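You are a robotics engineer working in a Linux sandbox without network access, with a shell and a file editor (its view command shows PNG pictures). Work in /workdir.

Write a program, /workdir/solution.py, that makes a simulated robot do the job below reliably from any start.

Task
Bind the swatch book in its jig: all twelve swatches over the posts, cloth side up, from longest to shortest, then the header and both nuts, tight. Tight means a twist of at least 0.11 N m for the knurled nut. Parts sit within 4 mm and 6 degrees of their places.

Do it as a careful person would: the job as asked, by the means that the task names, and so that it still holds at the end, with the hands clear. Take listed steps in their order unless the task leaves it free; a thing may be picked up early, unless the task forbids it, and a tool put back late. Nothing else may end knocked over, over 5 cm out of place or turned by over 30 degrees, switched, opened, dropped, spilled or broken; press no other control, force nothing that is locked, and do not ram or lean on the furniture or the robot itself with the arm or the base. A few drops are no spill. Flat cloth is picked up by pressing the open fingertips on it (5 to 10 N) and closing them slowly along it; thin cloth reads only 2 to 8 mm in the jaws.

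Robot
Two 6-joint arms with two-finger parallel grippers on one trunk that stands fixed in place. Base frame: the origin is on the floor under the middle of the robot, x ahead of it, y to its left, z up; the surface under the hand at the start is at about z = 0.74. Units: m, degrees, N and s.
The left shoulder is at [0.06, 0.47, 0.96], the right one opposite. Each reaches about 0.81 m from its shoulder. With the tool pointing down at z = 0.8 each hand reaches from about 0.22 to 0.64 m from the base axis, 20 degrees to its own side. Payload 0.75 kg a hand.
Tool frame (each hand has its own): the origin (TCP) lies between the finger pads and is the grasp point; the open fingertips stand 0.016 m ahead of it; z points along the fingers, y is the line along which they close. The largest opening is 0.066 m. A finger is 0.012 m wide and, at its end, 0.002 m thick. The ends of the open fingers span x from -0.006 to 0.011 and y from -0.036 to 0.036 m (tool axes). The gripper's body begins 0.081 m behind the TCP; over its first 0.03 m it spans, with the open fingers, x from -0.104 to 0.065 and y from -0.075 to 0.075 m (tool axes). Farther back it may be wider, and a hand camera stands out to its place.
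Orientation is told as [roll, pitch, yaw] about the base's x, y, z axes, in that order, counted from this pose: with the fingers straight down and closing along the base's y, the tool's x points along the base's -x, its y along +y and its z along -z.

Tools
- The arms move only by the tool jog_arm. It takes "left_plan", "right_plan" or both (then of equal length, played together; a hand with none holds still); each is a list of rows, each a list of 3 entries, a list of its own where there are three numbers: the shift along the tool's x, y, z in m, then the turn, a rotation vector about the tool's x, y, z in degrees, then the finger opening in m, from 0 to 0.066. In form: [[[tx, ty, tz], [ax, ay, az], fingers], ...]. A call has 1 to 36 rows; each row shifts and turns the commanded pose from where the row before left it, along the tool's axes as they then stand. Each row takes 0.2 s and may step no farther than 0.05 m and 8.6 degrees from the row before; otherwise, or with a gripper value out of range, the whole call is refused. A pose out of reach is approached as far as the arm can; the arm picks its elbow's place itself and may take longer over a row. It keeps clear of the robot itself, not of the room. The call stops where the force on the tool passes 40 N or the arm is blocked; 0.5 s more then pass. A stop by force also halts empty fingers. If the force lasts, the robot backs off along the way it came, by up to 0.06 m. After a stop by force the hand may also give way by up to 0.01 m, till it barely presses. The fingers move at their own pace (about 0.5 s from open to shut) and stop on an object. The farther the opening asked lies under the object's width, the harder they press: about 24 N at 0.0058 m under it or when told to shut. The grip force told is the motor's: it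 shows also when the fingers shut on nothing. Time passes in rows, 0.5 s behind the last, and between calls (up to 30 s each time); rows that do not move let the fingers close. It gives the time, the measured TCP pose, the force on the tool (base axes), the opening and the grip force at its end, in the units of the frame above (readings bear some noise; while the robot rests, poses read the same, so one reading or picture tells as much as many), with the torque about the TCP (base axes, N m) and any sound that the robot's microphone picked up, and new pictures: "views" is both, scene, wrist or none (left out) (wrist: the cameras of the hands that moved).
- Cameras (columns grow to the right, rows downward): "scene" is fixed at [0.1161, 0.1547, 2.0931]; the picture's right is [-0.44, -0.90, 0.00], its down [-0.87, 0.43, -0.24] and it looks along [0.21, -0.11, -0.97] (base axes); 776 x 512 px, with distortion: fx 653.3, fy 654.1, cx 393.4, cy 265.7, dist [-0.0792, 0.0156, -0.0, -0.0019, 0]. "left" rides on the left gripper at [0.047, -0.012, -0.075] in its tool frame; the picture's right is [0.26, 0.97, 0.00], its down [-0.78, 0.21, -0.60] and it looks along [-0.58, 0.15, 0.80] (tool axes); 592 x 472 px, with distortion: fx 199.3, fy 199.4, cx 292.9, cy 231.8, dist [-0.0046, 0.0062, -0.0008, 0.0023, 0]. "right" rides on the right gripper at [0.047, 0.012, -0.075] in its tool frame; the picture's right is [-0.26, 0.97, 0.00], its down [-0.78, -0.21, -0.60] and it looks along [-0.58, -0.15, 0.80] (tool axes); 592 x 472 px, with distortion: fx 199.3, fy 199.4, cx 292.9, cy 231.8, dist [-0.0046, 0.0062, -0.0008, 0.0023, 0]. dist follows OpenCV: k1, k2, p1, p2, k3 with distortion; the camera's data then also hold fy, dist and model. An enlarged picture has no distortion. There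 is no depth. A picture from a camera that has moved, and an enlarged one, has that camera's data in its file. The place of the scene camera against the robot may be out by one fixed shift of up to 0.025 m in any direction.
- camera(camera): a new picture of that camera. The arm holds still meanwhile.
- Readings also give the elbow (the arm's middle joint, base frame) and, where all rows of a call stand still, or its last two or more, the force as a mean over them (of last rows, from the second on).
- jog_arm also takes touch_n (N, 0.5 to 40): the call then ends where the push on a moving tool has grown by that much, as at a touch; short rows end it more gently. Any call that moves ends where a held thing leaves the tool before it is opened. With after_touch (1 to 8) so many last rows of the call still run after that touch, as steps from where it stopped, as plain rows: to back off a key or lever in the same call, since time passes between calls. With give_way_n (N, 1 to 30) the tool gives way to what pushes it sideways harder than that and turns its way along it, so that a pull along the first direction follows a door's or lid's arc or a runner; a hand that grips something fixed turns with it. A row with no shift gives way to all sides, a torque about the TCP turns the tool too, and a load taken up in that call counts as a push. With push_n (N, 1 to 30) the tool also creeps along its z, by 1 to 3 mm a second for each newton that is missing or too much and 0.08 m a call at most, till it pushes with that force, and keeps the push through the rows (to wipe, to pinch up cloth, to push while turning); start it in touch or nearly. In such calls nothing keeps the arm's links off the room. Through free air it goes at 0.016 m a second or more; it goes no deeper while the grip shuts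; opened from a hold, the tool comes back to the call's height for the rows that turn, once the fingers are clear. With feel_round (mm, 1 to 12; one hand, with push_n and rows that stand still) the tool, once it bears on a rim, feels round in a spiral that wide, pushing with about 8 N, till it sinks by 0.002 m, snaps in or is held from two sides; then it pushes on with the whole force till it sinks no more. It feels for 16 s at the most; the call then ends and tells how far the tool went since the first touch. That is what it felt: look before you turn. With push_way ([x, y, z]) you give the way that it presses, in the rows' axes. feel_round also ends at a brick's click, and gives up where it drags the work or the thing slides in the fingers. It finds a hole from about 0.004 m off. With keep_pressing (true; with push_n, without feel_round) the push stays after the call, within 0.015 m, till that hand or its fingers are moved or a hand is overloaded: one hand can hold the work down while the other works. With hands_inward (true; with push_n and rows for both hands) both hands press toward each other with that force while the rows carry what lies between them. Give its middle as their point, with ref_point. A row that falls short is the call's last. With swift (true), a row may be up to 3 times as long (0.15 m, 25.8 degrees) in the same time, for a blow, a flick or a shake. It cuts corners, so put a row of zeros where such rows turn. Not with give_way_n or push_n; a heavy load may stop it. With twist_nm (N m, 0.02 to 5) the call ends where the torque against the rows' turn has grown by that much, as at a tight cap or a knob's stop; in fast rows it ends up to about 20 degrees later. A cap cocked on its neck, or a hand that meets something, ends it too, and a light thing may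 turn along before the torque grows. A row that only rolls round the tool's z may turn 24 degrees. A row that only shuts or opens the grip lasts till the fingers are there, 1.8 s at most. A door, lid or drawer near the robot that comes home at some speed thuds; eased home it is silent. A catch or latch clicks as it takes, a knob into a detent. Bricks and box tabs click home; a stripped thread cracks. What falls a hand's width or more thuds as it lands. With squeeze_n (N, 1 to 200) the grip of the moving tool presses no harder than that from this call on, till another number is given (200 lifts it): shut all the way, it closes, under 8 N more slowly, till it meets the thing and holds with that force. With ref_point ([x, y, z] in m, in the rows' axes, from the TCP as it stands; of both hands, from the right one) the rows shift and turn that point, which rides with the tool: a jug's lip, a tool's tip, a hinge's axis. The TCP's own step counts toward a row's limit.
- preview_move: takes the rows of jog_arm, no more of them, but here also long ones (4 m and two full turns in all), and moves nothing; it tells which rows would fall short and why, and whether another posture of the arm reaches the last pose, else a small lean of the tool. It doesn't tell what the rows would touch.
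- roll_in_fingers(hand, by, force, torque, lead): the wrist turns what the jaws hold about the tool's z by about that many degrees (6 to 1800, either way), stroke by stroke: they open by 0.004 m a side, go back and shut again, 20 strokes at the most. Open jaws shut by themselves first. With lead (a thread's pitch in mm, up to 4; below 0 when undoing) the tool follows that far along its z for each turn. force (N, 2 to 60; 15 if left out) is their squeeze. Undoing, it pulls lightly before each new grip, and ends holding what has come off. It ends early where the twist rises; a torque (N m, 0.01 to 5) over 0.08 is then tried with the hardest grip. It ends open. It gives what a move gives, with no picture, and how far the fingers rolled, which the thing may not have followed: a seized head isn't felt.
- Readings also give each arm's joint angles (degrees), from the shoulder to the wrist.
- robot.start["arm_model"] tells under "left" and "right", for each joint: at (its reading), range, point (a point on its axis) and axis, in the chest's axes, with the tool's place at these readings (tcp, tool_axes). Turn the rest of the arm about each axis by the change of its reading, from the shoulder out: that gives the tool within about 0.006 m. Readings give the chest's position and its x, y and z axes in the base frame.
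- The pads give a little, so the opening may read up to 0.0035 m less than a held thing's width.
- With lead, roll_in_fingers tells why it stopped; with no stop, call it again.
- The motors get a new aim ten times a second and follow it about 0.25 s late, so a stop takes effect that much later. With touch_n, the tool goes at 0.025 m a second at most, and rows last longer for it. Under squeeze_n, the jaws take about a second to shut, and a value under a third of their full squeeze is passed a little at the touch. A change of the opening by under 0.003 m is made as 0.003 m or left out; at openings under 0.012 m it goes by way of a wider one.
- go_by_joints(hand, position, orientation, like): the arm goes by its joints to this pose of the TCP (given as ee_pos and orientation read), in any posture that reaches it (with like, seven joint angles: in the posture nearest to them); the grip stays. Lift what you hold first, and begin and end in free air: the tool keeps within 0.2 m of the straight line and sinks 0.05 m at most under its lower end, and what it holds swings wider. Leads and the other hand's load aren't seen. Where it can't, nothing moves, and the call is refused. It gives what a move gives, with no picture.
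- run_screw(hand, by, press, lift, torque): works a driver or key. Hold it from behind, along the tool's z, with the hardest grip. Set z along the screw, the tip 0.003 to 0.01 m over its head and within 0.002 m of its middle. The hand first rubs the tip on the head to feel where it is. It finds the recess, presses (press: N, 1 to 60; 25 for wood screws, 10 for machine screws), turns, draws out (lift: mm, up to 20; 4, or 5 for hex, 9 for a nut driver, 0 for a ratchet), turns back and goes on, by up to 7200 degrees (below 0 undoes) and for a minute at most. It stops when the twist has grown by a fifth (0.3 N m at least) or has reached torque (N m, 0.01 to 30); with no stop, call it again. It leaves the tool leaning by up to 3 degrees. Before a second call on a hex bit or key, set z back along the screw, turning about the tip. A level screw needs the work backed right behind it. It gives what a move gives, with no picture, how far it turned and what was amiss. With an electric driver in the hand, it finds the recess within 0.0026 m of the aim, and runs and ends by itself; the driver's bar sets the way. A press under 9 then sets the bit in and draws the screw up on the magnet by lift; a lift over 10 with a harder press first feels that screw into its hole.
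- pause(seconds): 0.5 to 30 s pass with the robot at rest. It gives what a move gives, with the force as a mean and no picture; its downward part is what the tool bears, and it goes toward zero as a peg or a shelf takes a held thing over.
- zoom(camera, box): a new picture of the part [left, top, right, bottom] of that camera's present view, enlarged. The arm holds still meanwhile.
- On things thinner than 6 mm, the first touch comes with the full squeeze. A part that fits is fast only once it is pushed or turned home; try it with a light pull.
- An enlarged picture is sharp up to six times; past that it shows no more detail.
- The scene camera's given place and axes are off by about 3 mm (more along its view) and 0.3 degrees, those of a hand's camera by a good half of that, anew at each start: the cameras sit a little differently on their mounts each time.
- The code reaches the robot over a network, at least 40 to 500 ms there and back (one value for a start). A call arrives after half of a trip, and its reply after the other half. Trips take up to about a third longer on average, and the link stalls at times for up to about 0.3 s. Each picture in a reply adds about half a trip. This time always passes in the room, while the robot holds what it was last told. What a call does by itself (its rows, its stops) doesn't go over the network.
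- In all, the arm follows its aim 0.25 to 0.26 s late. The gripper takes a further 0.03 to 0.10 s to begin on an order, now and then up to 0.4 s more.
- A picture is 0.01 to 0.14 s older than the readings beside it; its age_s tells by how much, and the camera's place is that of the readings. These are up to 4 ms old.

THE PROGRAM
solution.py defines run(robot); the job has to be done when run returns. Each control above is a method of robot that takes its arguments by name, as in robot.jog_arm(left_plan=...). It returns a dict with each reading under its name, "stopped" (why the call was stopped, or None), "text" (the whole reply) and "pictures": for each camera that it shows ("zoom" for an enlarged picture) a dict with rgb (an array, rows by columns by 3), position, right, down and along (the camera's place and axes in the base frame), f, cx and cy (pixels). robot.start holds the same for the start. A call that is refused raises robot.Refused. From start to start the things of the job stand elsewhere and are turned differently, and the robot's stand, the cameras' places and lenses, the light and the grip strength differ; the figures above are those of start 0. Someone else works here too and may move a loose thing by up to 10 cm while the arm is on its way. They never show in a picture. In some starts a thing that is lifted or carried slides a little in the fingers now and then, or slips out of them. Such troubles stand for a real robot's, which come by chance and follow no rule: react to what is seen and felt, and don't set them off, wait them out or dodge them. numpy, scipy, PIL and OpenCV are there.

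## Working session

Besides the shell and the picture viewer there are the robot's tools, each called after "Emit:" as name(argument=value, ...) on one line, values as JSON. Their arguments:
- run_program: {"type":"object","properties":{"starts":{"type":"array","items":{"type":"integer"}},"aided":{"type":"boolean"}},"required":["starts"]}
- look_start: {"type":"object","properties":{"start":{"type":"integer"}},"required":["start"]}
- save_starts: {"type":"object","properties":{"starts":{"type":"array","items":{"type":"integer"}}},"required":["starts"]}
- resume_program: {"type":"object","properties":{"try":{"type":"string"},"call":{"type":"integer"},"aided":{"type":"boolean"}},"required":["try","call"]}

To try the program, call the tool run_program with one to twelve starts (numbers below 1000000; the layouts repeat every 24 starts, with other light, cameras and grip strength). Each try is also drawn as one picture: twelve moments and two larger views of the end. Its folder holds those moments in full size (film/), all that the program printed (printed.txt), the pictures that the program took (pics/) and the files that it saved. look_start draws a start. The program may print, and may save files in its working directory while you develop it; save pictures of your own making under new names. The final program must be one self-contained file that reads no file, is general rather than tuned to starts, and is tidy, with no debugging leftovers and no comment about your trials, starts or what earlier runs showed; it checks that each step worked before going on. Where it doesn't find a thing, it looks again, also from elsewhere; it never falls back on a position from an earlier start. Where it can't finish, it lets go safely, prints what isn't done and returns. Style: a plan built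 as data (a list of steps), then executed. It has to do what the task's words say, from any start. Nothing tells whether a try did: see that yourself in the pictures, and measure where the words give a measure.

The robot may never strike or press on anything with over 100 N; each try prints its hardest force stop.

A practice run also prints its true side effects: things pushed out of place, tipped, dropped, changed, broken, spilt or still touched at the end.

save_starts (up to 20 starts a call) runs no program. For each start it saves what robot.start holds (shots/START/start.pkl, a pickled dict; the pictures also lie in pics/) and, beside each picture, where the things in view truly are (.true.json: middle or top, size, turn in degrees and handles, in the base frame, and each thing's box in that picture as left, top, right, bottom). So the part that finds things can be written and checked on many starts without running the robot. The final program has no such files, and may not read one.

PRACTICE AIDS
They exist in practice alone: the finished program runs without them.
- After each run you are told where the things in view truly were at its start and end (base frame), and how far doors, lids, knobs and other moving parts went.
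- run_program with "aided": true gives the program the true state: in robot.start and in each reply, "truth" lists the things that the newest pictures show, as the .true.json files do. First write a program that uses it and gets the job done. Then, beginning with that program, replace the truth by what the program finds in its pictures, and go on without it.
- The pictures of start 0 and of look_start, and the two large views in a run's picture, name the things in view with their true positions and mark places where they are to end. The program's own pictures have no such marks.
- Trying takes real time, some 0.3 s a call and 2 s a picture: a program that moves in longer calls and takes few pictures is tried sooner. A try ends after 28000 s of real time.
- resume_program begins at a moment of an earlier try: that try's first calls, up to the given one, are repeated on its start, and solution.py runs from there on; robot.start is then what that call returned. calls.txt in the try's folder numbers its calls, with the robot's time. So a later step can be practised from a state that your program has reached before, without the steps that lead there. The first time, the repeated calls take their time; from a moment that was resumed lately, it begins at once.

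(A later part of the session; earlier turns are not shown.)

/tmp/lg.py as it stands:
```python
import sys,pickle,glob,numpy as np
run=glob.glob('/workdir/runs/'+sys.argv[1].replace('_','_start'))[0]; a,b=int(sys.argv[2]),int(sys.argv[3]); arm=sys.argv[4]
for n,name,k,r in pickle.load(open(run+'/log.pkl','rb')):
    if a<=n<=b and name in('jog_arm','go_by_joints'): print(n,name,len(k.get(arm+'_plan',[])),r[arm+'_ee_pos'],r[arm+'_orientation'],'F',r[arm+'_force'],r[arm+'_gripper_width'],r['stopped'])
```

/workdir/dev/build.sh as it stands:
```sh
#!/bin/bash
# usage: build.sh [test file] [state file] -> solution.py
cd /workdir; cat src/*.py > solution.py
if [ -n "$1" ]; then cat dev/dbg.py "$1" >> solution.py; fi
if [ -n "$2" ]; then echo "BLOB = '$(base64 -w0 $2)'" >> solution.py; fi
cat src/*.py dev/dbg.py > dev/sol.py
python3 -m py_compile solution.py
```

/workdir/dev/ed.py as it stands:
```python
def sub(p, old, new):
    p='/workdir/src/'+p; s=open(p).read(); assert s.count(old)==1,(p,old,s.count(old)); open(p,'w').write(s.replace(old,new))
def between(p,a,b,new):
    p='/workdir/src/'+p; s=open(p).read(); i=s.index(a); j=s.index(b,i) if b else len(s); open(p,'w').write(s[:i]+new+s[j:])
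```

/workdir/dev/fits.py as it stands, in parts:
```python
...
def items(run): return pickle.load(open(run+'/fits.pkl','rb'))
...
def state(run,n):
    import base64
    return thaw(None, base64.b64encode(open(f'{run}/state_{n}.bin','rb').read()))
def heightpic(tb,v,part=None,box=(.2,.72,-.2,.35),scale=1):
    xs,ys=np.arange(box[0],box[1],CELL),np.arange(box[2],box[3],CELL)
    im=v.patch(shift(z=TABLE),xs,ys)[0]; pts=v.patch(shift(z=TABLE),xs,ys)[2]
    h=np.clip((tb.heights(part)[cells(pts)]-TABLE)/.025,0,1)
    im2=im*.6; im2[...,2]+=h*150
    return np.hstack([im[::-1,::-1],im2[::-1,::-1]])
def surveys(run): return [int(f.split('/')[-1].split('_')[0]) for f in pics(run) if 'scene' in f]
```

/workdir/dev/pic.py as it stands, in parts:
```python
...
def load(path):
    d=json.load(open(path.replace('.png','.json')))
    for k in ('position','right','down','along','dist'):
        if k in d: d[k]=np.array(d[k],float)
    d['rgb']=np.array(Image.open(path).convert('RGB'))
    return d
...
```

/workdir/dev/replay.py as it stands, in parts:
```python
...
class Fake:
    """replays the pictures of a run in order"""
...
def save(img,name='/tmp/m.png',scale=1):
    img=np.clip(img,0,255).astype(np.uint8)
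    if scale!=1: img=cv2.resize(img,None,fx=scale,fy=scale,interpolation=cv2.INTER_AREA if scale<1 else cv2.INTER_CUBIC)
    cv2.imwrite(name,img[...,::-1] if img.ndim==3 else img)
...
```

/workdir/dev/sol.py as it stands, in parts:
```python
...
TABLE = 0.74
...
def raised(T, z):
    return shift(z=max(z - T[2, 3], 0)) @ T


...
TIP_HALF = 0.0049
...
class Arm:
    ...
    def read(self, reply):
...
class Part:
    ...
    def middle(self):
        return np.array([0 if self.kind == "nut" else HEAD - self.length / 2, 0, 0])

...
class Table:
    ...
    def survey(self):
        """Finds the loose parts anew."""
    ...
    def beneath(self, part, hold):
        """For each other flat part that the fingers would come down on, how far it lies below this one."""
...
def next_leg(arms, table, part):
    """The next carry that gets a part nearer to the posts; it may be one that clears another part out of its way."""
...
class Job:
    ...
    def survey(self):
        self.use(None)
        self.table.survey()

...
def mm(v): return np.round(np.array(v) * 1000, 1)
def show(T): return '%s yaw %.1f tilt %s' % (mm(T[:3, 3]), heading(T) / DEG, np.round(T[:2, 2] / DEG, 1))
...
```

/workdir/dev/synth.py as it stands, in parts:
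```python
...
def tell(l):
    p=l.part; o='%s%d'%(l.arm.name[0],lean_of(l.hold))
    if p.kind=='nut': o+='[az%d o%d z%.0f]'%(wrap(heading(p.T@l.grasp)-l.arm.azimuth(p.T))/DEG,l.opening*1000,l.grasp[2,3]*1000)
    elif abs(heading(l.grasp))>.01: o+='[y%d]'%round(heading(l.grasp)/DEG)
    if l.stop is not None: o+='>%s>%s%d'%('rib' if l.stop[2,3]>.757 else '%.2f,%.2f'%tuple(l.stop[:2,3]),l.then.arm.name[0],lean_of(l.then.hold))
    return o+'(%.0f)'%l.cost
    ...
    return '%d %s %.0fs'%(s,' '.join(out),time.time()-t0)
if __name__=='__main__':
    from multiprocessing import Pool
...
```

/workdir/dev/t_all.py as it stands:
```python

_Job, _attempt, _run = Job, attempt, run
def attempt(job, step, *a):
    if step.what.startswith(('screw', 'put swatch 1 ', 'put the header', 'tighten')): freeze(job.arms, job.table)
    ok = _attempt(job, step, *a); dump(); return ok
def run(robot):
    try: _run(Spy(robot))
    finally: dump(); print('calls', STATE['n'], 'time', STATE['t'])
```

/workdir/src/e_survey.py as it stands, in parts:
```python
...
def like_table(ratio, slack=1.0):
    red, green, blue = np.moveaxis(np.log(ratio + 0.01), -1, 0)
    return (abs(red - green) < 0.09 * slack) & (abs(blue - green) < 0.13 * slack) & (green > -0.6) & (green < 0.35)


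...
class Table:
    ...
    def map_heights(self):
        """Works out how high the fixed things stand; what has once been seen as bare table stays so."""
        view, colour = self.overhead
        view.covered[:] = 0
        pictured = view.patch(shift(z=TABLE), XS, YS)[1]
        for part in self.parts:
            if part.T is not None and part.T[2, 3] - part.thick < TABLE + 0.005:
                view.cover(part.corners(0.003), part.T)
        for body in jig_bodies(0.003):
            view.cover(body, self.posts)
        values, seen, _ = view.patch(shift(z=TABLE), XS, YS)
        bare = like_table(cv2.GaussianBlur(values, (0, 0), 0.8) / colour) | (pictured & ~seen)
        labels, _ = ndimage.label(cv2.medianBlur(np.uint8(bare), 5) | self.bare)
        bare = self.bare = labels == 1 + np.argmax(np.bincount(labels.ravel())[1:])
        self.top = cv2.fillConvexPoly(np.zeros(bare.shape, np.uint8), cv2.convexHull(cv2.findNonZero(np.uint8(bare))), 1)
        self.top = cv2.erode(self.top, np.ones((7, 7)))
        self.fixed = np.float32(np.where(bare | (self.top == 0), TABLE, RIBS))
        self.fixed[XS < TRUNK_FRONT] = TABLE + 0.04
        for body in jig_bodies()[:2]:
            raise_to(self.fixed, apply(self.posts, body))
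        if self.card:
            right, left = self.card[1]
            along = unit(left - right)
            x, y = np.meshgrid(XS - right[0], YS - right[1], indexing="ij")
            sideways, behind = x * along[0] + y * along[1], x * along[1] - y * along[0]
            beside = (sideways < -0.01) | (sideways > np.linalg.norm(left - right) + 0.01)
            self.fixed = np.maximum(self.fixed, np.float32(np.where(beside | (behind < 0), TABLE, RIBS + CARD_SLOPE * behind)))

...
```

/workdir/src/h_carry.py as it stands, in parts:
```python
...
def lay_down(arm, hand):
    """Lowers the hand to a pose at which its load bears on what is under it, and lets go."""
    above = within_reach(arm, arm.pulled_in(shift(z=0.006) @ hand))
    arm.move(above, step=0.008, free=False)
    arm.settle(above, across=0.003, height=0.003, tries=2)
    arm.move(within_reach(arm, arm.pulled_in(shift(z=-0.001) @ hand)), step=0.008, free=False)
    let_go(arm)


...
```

```bash
cd /workdir; python3 /tmp/lg.py 035_95 322 333 left; cat /tmp/plan.py; grep -l "40 N" runs/0[23]*/notes.txt | xargs grep -c "passed its limit"
```

```text
322 jog_arm 2 [0.4303, 0.121, 0.7891] [0.5, -0.5, -6.2] F [1.6, -1.2, 2.9] 0.0659 None
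323 jog_arm 1 [0.4301, 0.1213, 0.7885] [0.7, -0.6, -6.3] F [1.7, -1.8, 2.8] 0.057 None
324 jog_arm 4 [0.4295, 0.1214, 0.8158] [0.9, -0.5, -6.3] F [0.3, -0.1, -4.8] 0.057 None
326 jog_arm 14 [0.2857, -0.0114, 0.7763] [0.3, 0.1, 23.4] F [1.4, -0.8, 3.3] 0.057 None
328 jog_arm 2 [0.2882, -0.0097, 0.7619] [0.1, 0.1, 23.7] F [0.6, -2.0, 3.2] 0.057 None
329 jog_arm 1 [0.2881, -0.0094, 0.757] [0.1, 0.1, 23.7] F [-0.5, -0.3, 9.2] 0.057 None
330 jog_arm 1 [0.2869, -0.0073, 0.7573] [0.6, 0.1, 23.9] F [-1.8, 3.2, -0.1] 0.0624 stopped in row 1 (left hand): the force on the tool passed its limit at 40 N (the readings are from after the stop); the commanded pose is now the measured one
331 jog_arm 1 [0.2868, -0.0084, 0.7573] [0.4, 0.3, 23.7] F [-2.9, 6.1, -0.1] 0.0659 None
332 jog_arm 3 [0.287, -0.0081, 0.7817] [0.7, 0.2, 23.7] F [0.4, -0.1, -6.3] 0.0659 None
333 jog_arm 8 [0.2874, -0.0078, 0.8879] [0.7, 0.2, 23.7] F [0.2, -1.5, -5.2] 0.0659 None
import sys,time,re; sys.path.insert(0,'/workdir/dev')
from fits import *
from synth import tell
import sol
for tag,n in [('92',144),('92',198),('92',360),('93',251),('93',425),('94',70)]:
    r='runs/034_start'+tag
    log=pickle.load(open(r+'/log.pkl','rb')); calls=[l for l in log if l[1]=='camera' and l[2]['camera']=='scene']
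    S=sorted(int(f.split('_')[-1][:-4]) for f in glob.glob(r+'/state_*.bin'))
    k=[i for i,c in enumerate(calls) if c[0]>n][0]; arms,tb=state(r,max(s for s in S if s<=n)); part=[p for p in tb.parts if not p.placed][0]; part.T=None
    tb.robot=Fake(r,surveys(r)[k]); tb.survey(); t0=time.time(); leg=next_leg(arms,tb,part)
    print(tag,n,part.name,show(part.T),tell(leg),'x %.0f of mid %.0f'%(leg.hold[0,3]*1000,part.middle()[0]*1000),{o.name:mm(g) for o,g in tb.beneath(part,leg.hold).items()},[p.name for p in tb.parts if p.T is None],'%.1fs'%(time.time()-t0))
runs/035_start94/notes.txt:1
runs/035_start95/notes.txt:1
```

```bash
cd /workdir; cat > /tmp/plan.py <<'EOF'
import sys,time,re; sys.path.insert(0,'/workdir/dev')
from fits import *
from synth import tell
import sol
def after(tag,n,forget=True):
    r=glob.glob('runs/'+tag.replace('_','_start'))[0]
    log=pickle.load(open(r+'/log.pkl','rb')); calls=[l for l in log if l[1]=='camera' and l[2]['camera']=='scene']
    S=sorted(int(f.split('_')[-1][:-4]) for f in glob.glob(r+'/state_*.bin'))
    k=[i for i,c in enumerate(calls) if c[0]>n][0]; arms,tb=state(r,max(s for s in S if s<=n)); part=[p for p in tb.parts if not p.placed][0]
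    if forget: part.T=None
    tb.robot=Fake(r,surveys(r)[k]); tb.survey(); return arms,tb,part
if __name__=='__main__':
  for a in sys.argv[1:]:
    tag,n=a.split(':'); arms,tb,part=after(tag,int(n)); t0=time.time()
    print(a,part.name,part.T is not None and show(part.T))
    if part.T is None: continue
    try:
        leg=next_leg(arms,tb,part)
        print('  ',tell(leg),'x %.0f of mid %.0f'%(leg.hold[0,3]*1000,part.middle()[0]*1000),{o.name:mm(g) for o,g in tb.beneath(part,leg.hold).items()},[p.name for p in tb.parts if p.T is None],'%.1fs'%(time.time()-t0))
    except Trouble as e: print('  ',e)
    save(heightpic(tb,tb.overhead[0],part,box=(.15,.72,-.35,.4)))
EOF
OMP_NUM_THREADS=1 python3 /tmp/plan.py 035_94:249
```

```text
035_94:249 swatch 5 [ 323.  -131.9  745. ] yaw -75.4 tilt [0. 0.]
   no hand can bring swatch 5 to the posts
```

View /tmp/m.png

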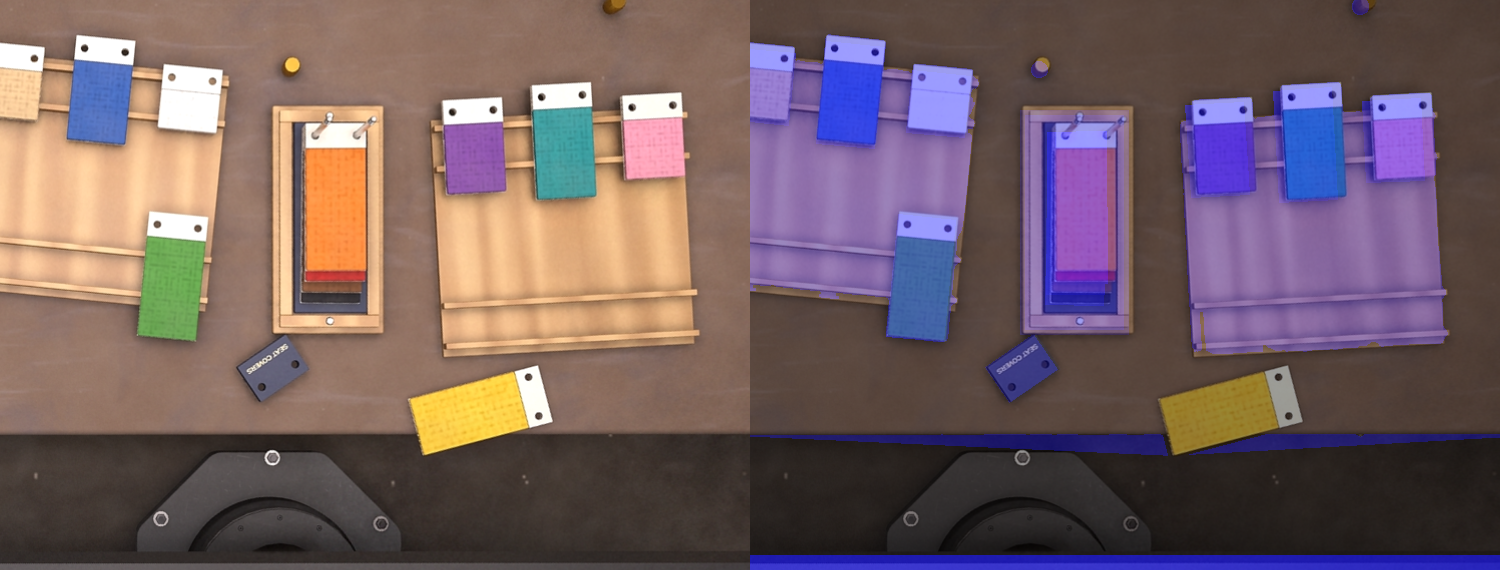

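```bash
cd /workdir; cat > /tmp/e2.py <<'EOF'
from ed import *
sub('e_survey.py','''        bare = like_table(cv2.GaussianBlur(values, (0, 0), 0.8) / colour) | (pictured & ~seen)
        labels, _ = ndimage.label(cv2.medianBlur(np.uint8(bare), 5) | self.bare)
        bare = self.bare = labels == 1 + np.argmax(np.bincount(labels.ravel())[1:])
        self.top = cv2.fillConvexPoly(np.zeros(bare.shape, np.uint8), cv2.convexHull(cv2.findNonZero(np.uint8(bare))), 1)
        self.top = cv2.erode(self.top, np.ones((7, 7)))
''','''        plain = like_table(cv2.GaussianBlur(values, (0, 0), 0.8) / colour)
        labels, _ = ndimage.label(cv2.medianBlur(np.uint8(plain | (pictured & ~seen)), 5) | self.bare)
        bare = self.bare = labels == 1 + np.argmax(np.bincount(labels.ravel())[1:])
        outline = cv2.convexHull(cv2.findNonZero(cv2.medianBlur(np.uint8(bare & plain & seen), 5)))
        self.top = cv2.erode(cv2.fillConvexPoly(np.zeros(bare.shape, np.uint8), outline, 1), np.ones((7, 7)))
''')
sub('h_carry.py','''    """Lowers the hand to a pose at which its load bears on what is under it, and lets go."""
''','''    """Lowers the hand to a pose at which its load bears on what is under it, but short of the table, and lets go."""
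    hand = raised(hand, TABLE + 0.003 + TIP_HALF * abs(hand[2, 0]))
''')
EOF
PYTHONPATH=dev python3 /tmp/e2.py && dev/build.sh dev/t_all.py; OMP_NUM_THREADS=1 python3 /tmp/plan.py 035_94:249; grep -E "!!!!|LIES" runs/035_start92/notes.txt | cut -c1-200 | tail -14
```

```text
035_94:249 swatch 5 [ 323.  -131.9  745. ] yaw -75.4 tilt [0. 0.]
   l20(1) x -54 of mid -54 {} [] 1.3s
295 t431 LIES green swatch [0.479, 0.02, 0.782] -89.0 0 [0.78, 0.785] | SEEN (array([482.3,  15.5, 785.4]), 1, 0)
362 t534 !!!! Stopped('forced drop')
374 t542 LIES purple swatch [0.522, -0.091, 0.756] -84.0 0 [0.754, 0.759] | SEEN (array([526.6, -94.9, 759. ]), 6, 0)
421 t613 !!!! Stopped('forced drop')
433 t622 LIES pink swatch [0.499, 0.018, 0.814] -90.0 17 [0.8, 0.829] | SEEN (array([507.7,  11.5, 801.9]), -3, 8)
482 t694 !!!! Stopped('forced drop')
494 t702 LIES white swatch [0.515, 0.122, 0.753] -99.0 21 [0.74, 0.767] | SEEN (array([518.5, 117.8, 754.4]), -9, 19)
496 t714 !!!! Trouble('no hand can bring swatch 12 to the posts')
506 t723 LIES white swatch [0.515, 0.122, 0.753] -99.0 21 [0.74, 0.767] | SEEN (array([518.5, 117.8, 754.4]), -9, 19)
508 t735 !!!! Trouble('no hand can bring swatch 12 to the posts')
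518 t745 LIES white swatch [0.515, 0.122, 0.753] -99.0 21 [0.74, 0.767] | SEEN (array([518.5, 117.8, 754.4]), -9, 19)
520 t756 !!!! Trouble('no hand can bring swatch 12 to the posts')
530 t765 LIES white swatch [0.515, 0.122, 0.753] -99.0 21 [0.74, 0.767] | SEEN (array([518.5, 117.8, 754.4]), -9, 19)
532 t776 !!!! Trouble('no hand can bring swatch 12 to the posts')
```

```bash
cd /workdir; OMP_NUM_THREADS=1 python3 /tmp/plan.py 035_92:482; python3 dev/ov.py 035_92:482 035_93:9999 2>&1 | tail -3; grep -E "!!!!|LIES" runs/035_start93/notes.txt | cut -c1-200 | tail -8;  grep -E "!!!!|LIES" runs/035_start97/notes.txt | cut -c1-200 | tail -12;  grep -E "!!!!|LIES" runs/035_start99/notes.txt | cut -c1-200 | tail -12; cat dev/ov.py
```

```text
035_92:482 swatch 12 [537.2 114.6 755.3] yaw -8.9 tilt [ -5.6 -18.1]
   no hand can bring swatch 12 to the posts
    def zoom(s,camera,box): return {'pictures':{'zoom':load(s.fs.pop(0))}}
                                                            ~~~~~~~~^^^
IndexError: pop from empty list
508 t754 LIES purple swatch [0.426, 0.022, 0.766] -90.0 58 [0.74, 0.792] | SEEN None
542 t834 !!!! Trouble('swatch 9 is not to be found')
552 t840 LIES purple swatch [0.426, 0.022, 0.766] -90.0 58 [0.74, 0.792] | SEEN None
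586 t910 !!!! Trouble('swatch 9 is not to be found')
596 t916 LIES purple swatch [0.426, 0.022, 0.766] -90.0 58 [0.74, 0.792] | SEEN None
630 t985 !!!! Trouble('swatch 9 is not to be found')
640 t991 LIES purple swatch [0.426, 0.022, 0.766] -90.0 58 [0.74, 0.792] | SEEN None
674 t1057 !!!! Trouble('swatch 9 is not to be found')
271 t435 LIES yellow swatch [0.39, 0.12, 0.777] -90.0 0 [0.775, 0.78] | SEEN (array([383.3, 115.3, 779.7]), 0, 0)
349 t552 !!!! Stopped('forced drop')
361 t561 LIES green swatch [0.429, 0.12, 0.782] -89.0 0 [0.78, 0.785] | SEEN (array([422.6, 115.1, 785. ]), 0, 0)
468 t736 !!!! Stopped('forced drop')
480 t744 LIES pink swatch [0.462, -0.13, 0.753] -105.0 6 [0.745, 0.76] | SEEN (array([ 454.3, -134.7,  756.6]), -15, 5)
489 t786 !!!! Trouble('swatch 10 is not where it was')
499 t794 LIES pink swatch [0.464, -0.052, 0.747] -176.0 0 [0.745, 0.75] | SEEN (array([453.8, -55.5, 759. ]), -86, 0)
510 t831 !!!! Trouble('swatch 10 is not in the fingers')
520 t839 LIES pink swatch [0.462, -0.052, 0.747] -176.0 0 [0.745, 0.75] | SEEN (array([451.4, -55.5, 759. ]), -86, 0)
531 t870 !!!! Trouble('swatch 10 is not in the fingers')
541 t877 LIES pink swatch [0.459, -0.053, 0.747] -176.0 0 [0.745, 0.75] | SEEN (array([448.8, -56.1, 759. ]), -86, 0)
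552 t908 !!!! Trouble('swatch 10 is not in the fingers')
620 t957 LIES teal swatch [0.484, 0.069, 0.787] -90.0 0 [0.784, 0.789] | SEEN (array([484.8,  69.1, 789. ]), 0, 0)
649 t1009 !!!! Stopped('forced drop')
661 t1016 LIES purple swatch [0.394, 0.177, 0.756] -103.0 0 [0.754, 0.759] | SEEN (array([394.8, 177.5, 759. ]), -14, 0)
712 t1103 !!!! Stopped('forced drop')
724 t1111 LIES pink swatch [0.412, 0.022, 0.764] -92.0 52 [0.74, 0.789] | SEEN (array([536.2, 191.1, 764. ]), -2, 0)
731 t1137 !!!! Trouble('swatch 10 is not in the fingers')
741 t1144 LIES pink swatch [0.412, 0.022, 0.764] -92.0 52 [0.74, 0.789] | SEEN (array([536.1, 191.1, 764. ]), -2, 0)
748 t1171 !!!! Trouble('swatch 10 is not in the fingers')
758 t1179 LIES pink swatch [0.412, 0.022, 0.764] -92.0 52 [0.74, 0.789] | SEEN (array([536.1, 191.1, 764. ]), -2, 0)
765 t1205 !!!! Trouble('swatch 10 is not in the fingers')
775 t1213 LIES pink swatch [0.412, 0.022, 0.764] -92.0 52 [0.74, 0.789] | SEEN (array([536.2, 191.1, 764. ]), -2, 0)
782 t1246 !!!! Trouble('swatch 10 is not in the fingers')
import sys; sys.path.insert(0,'/workdir/dev')
from fits import *
ims=[]
for a in sys.argv[1:]:
    tag,n=a.split(':'); r='runs/'+tag.replace('_','_start'); n=int(n)
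    log=pickle.load(open(r+'/log.pkl','rb')); calls=[l[0] for l in log if l[1]=='camera' and l[2]['camera']=='scene']
    k=max(i for i,c in enumerate(calls) if c<=n)
    S=sorted(int(f.split('_')[-1][:-4]) for f in glob.glob(r+'/state_*.bin'))
    arms,tb=state(r,S[0]); tb.robot=Fake(r,surveys(r)[k]); view,colour=tb.from_above()
    x,y=tb.posts[:2,3]
    ims.append(view.patch(shift(z=.755),np.arange(x-0.3,x+0.12,0.0008),np.arange(y-0.17,y+0.2,0.0008))[0][::-1,::-1])
cv2.imwrite('/tmp/m.png',np.hstack(ims)[...,::-1].clip(0,255).astype('uint8'))
```

```bash
cd /workdir; OMP_NUM_THREADS=1 python3 dev/ov.py 035_92:494 035_93:508 035_97:499 035_99:724; grep -E "^(48[0-9]|49[0-9]|50[0-9]|510) " runs/035_start97/notes.txt | grep -v "   fit" | cut -c1-190 | head -30; grep -E "^(72[0-9]|73[0-1]) " runs/035_start99/notes.txt | cut -c1-190 | head -30
```

```text
480 t744   place swatch 10 ['0.96/5', '0.96/5']
480 t744   moved swatch 10 True [ 482.1 -142.4  759. ] yaw -15.5 tilt [-4.8  0.7]
480 t744 LIES pink swatch [0.462, -0.13, 0.753] -105.0 6 [0.745, 0.76] | SEEN (array([ 454.3, -134.7,  756.6]), -15, 5)
480 t744 ==== STEP put swatch 10 over the posts 1
482 t765   stack swatch 9 [ 1.   1.  -1.7] [ 0.1 -0.2  0. ] [1.   1.   0.75 0.   1.  ] [0.71 0.94 1.   0.   1.  ]
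482 t765 == LEG swatch 10 right cost 0.3 lean 0 [ 482.1 -142.4  759. ] yaw -15.5 tilt [-4.8  0.7] STOP [362.2 -44.4 758.3] yaw -43.5 tilt [0. 0.]
485 t777   refit swatch 10 False
487 t781   refit swatch 10 False
489 t786   refit swatch 10 False
489 t786 !!!! Trouble('swatch 10 is not where it was')
499 t794   place swatch 10 ['0.92/1', '0.92/1']
499 t794   moved swatch 10 True [455.7 -84.4 759. ] yaw -86.3 tilt [0. 0.]
499 t794 LIES pink swatch [0.464, -0.052, 0.747] -176.0 0 [0.745, 0.75] | SEEN (array([453.8, -55.5, 759. ]), -86, 0)
499 t794 ==== STEP put swatch 10 over the posts 2
501 t815   stack swatch 9 [ 0.9  0.9 -1.8] [ 0.2 -0.1  0.1] [1.   1.   0.75 0.   1.  ] [0.71 0.89 1.   0.   1.  ]
501 t815 == LEG swatch 10 left cost 1.8 lean 25 [455.7 -84.4 759. ] yaw -86.3 tilt [0. 0.] 
503 t820   refit swatch 10 [ 2.3  3.3 -9.4] [-0.1 -1.5 -0.2]
503 t820 == LEG swatch 10 left cost 1.9 lean 25 [459.2 -86.5 749.6] yaw -86.5 tilt [0. 0.] 
505 t825   refit swatch 10 [0. 0. 0.] [-0.  -1.3  0.1]
507 t827   refit swatch 10 [ 0.1 -0.1 -0.2] [-0.  -0.9  0. ]
508 t828   down 2.5 [ 2.9 -2.9 11. ] {}
509 t830   grip 49.7 0.6 [ 6.2 -1.9 10.9]
510 t831 !!!! Trouble('swatch 10 is not in the fingers')
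724 t1111   place swatch 10 ['0.35/0', '0.35/0', '0.38/0', '0.38/0', '0.73/1', '0.73/1', '0.28/2', '0.28/2']
724 t1111   moved swatch 10 False [565.1 190.1 764. ] yaw -2.1 tilt [0. 0.]
724 t1111 LIES pink swatch [0.412, 0.022, 0.764] -92.0 52 [0.74, 0.789] | SEEN (array([536.2, 191.1, 764. ]), -2, 0)
724 t1111 ==== STEP put swatch 10 over the posts 1
724 t1111 == LEG swatch 10 left cost 1.1 lean 0 [565.1 190.1 764. ] yaw -2.1 tilt [0. 0.] STOP [581.3 271.8 759.2] yaw -16.6 tilt [0. 0.]
726 t1131     fit swatch 10 0.93 [ 1.6  0.2 -4.8] [ 0.  -1.2  0.1] [1.   1.   0.89 0.05 1.  ] [1.   1.   0.76 0.   1.  ]
726 t1131   refit swatch 10 [ 1.6  0.2 -4.8] [ 0.  -1.2  0.1]
728 t1133     fit swatch 10 0.91 [ 0.   0.1 -0.2] [-0.  -1.2 -0.1] [1.   1.   0.89 0.16 1.  ] [1.   1.   0.76 0.   1.  ]
728 t1133   refit swatch 10 [ 0.   0.1 -0.2] [-0.  -1.2 -0.1]
729 t1135   down 2.5 [ 0.2 -0.5 -0.9] {}
730 t1136   grip 50.0 0.1 [-0.  -0.5 -1.5]
731 t1137 !!!! Trouble('swatch 10 is not in the fingers')
```

View /tmp/m.png

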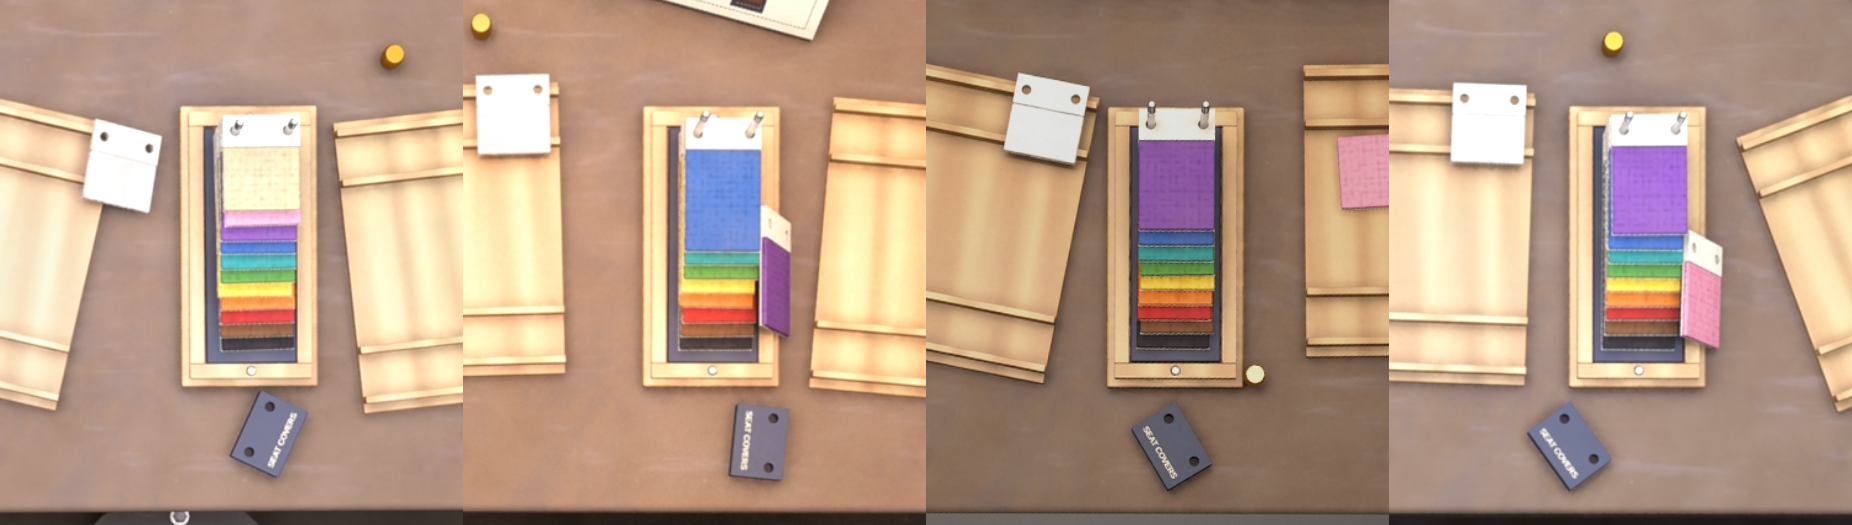

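```bash
cd /workdir; cat > /tmp/mv.py <<'EOF'
import glob,pickle,numpy as np,re
for r in sorted(glob.glob('runs/0[123]*')):
    try: log=pickle.load(open(r+'/log.pkl','rb')); notes=open(r+'/notes.txt').read()
    except Exception: continue
    for m in re.finditer(r"^(\d+) t\d+ !!!! Trouble\('(.*) is not where it was",notes,re.M):
        n=int(m.group(1))
        sc=[l for l in log if l[1]=='camera' and l[2]['camera']=='scene' and l[3].get('truth')]
        a=[l for l in sc if l[0]<n]; b=[l for l in sc if l[0]>n]
        if not a or not b: print(r[5:],n,m.group(2),'no truth'); continue
        A={t['name']:t for t in a[-1][3]['truth']}; out=[]
        for t in b[0][3]['truth']:
            if t['name'] in A:
                d=np.linalg.norm(np.array(t['centre'][:2])-A[t['name']]['centre'][:2])
                if 0.015<d<0.11 and abs(t['centre'][0]-.5)<.3: out.append((t['name'][:12],A[t['name']]['centre'],A[t['name']]['yaw'],'->',t['centre'],t['yaw'],t['tilt']))
        print(r[5:],n,m.group(2),out[-2:])
EOF
python3 /tmp/mv.py | cut -c1-260; ls -d runs/0[123]* | wc -l
```

```text
028_start73 468 the header [('book header', [0.242, 0.123, 0.745], -149.0, '->', [0.23, 0.15, 0.745], -141.0, 0)]
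028_start80 695 the right nut [('knurled nut', [0.491, 0.044, 0.748], -69.0, '->', [0.528, -0.011, 0.832], -176.0, 0)]
028_start80 725 the right nut [('knurled nut', [0.491, 0.044, 0.748], -69.0, '->', [0.528, -0.011, 0.832], -176.0, 0)]
028_start80 744 the right nut [('knurled nut', [0.491, 0.044, 0.748], -69.0, '->', [0.528, -0.011, 0.832], -176.0, 0)]
028_start80 774 the right nut no truth
028_start82 56 the left nut []
028_start82 68 the left nut []
028_start82 80 the left nut []
028_start82 92 the left nut []
028_start82 104 the left nut []
028_start82 633 the header [('book header', [0.368, 0.467, 0.745], 180.0, '->', [0.42, 0.525, 0.745], -172.0, 0)]
031_start86 503 the header [('brown swatch', [0.383, -0.043, 0.762], -89.0, '->', [0.459, -0.03, 0.762], -90.0, 0), ('book header', [0.277, 0.047, 0.745], -137.0, '->', [0.31, 0.083, 0.745], 15.0, 0)]
031_start90 64 the right nut [('knurled nut', [0.532, -0.023, 0.748], 32.0, '->', [0.566, 0.027, 0.748], -99.0, 0), ('knurled nut', [0.532, -0.023, 0.748], 32.0, '->', [0.575, -0.083, 0.748], 49.0, 0)]
034_start94 178 swatch 1 []
035_start97 489 swatch 10 [('pink swatch', [0.462, -0.13, 0.753], -105.0, '->', [0.464, -0.052, 0.747], -176.0, 0)]
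80
```

```bash
cd /workdir; dev/build.sh dev/t_all.py
```

```text
(no output)
```

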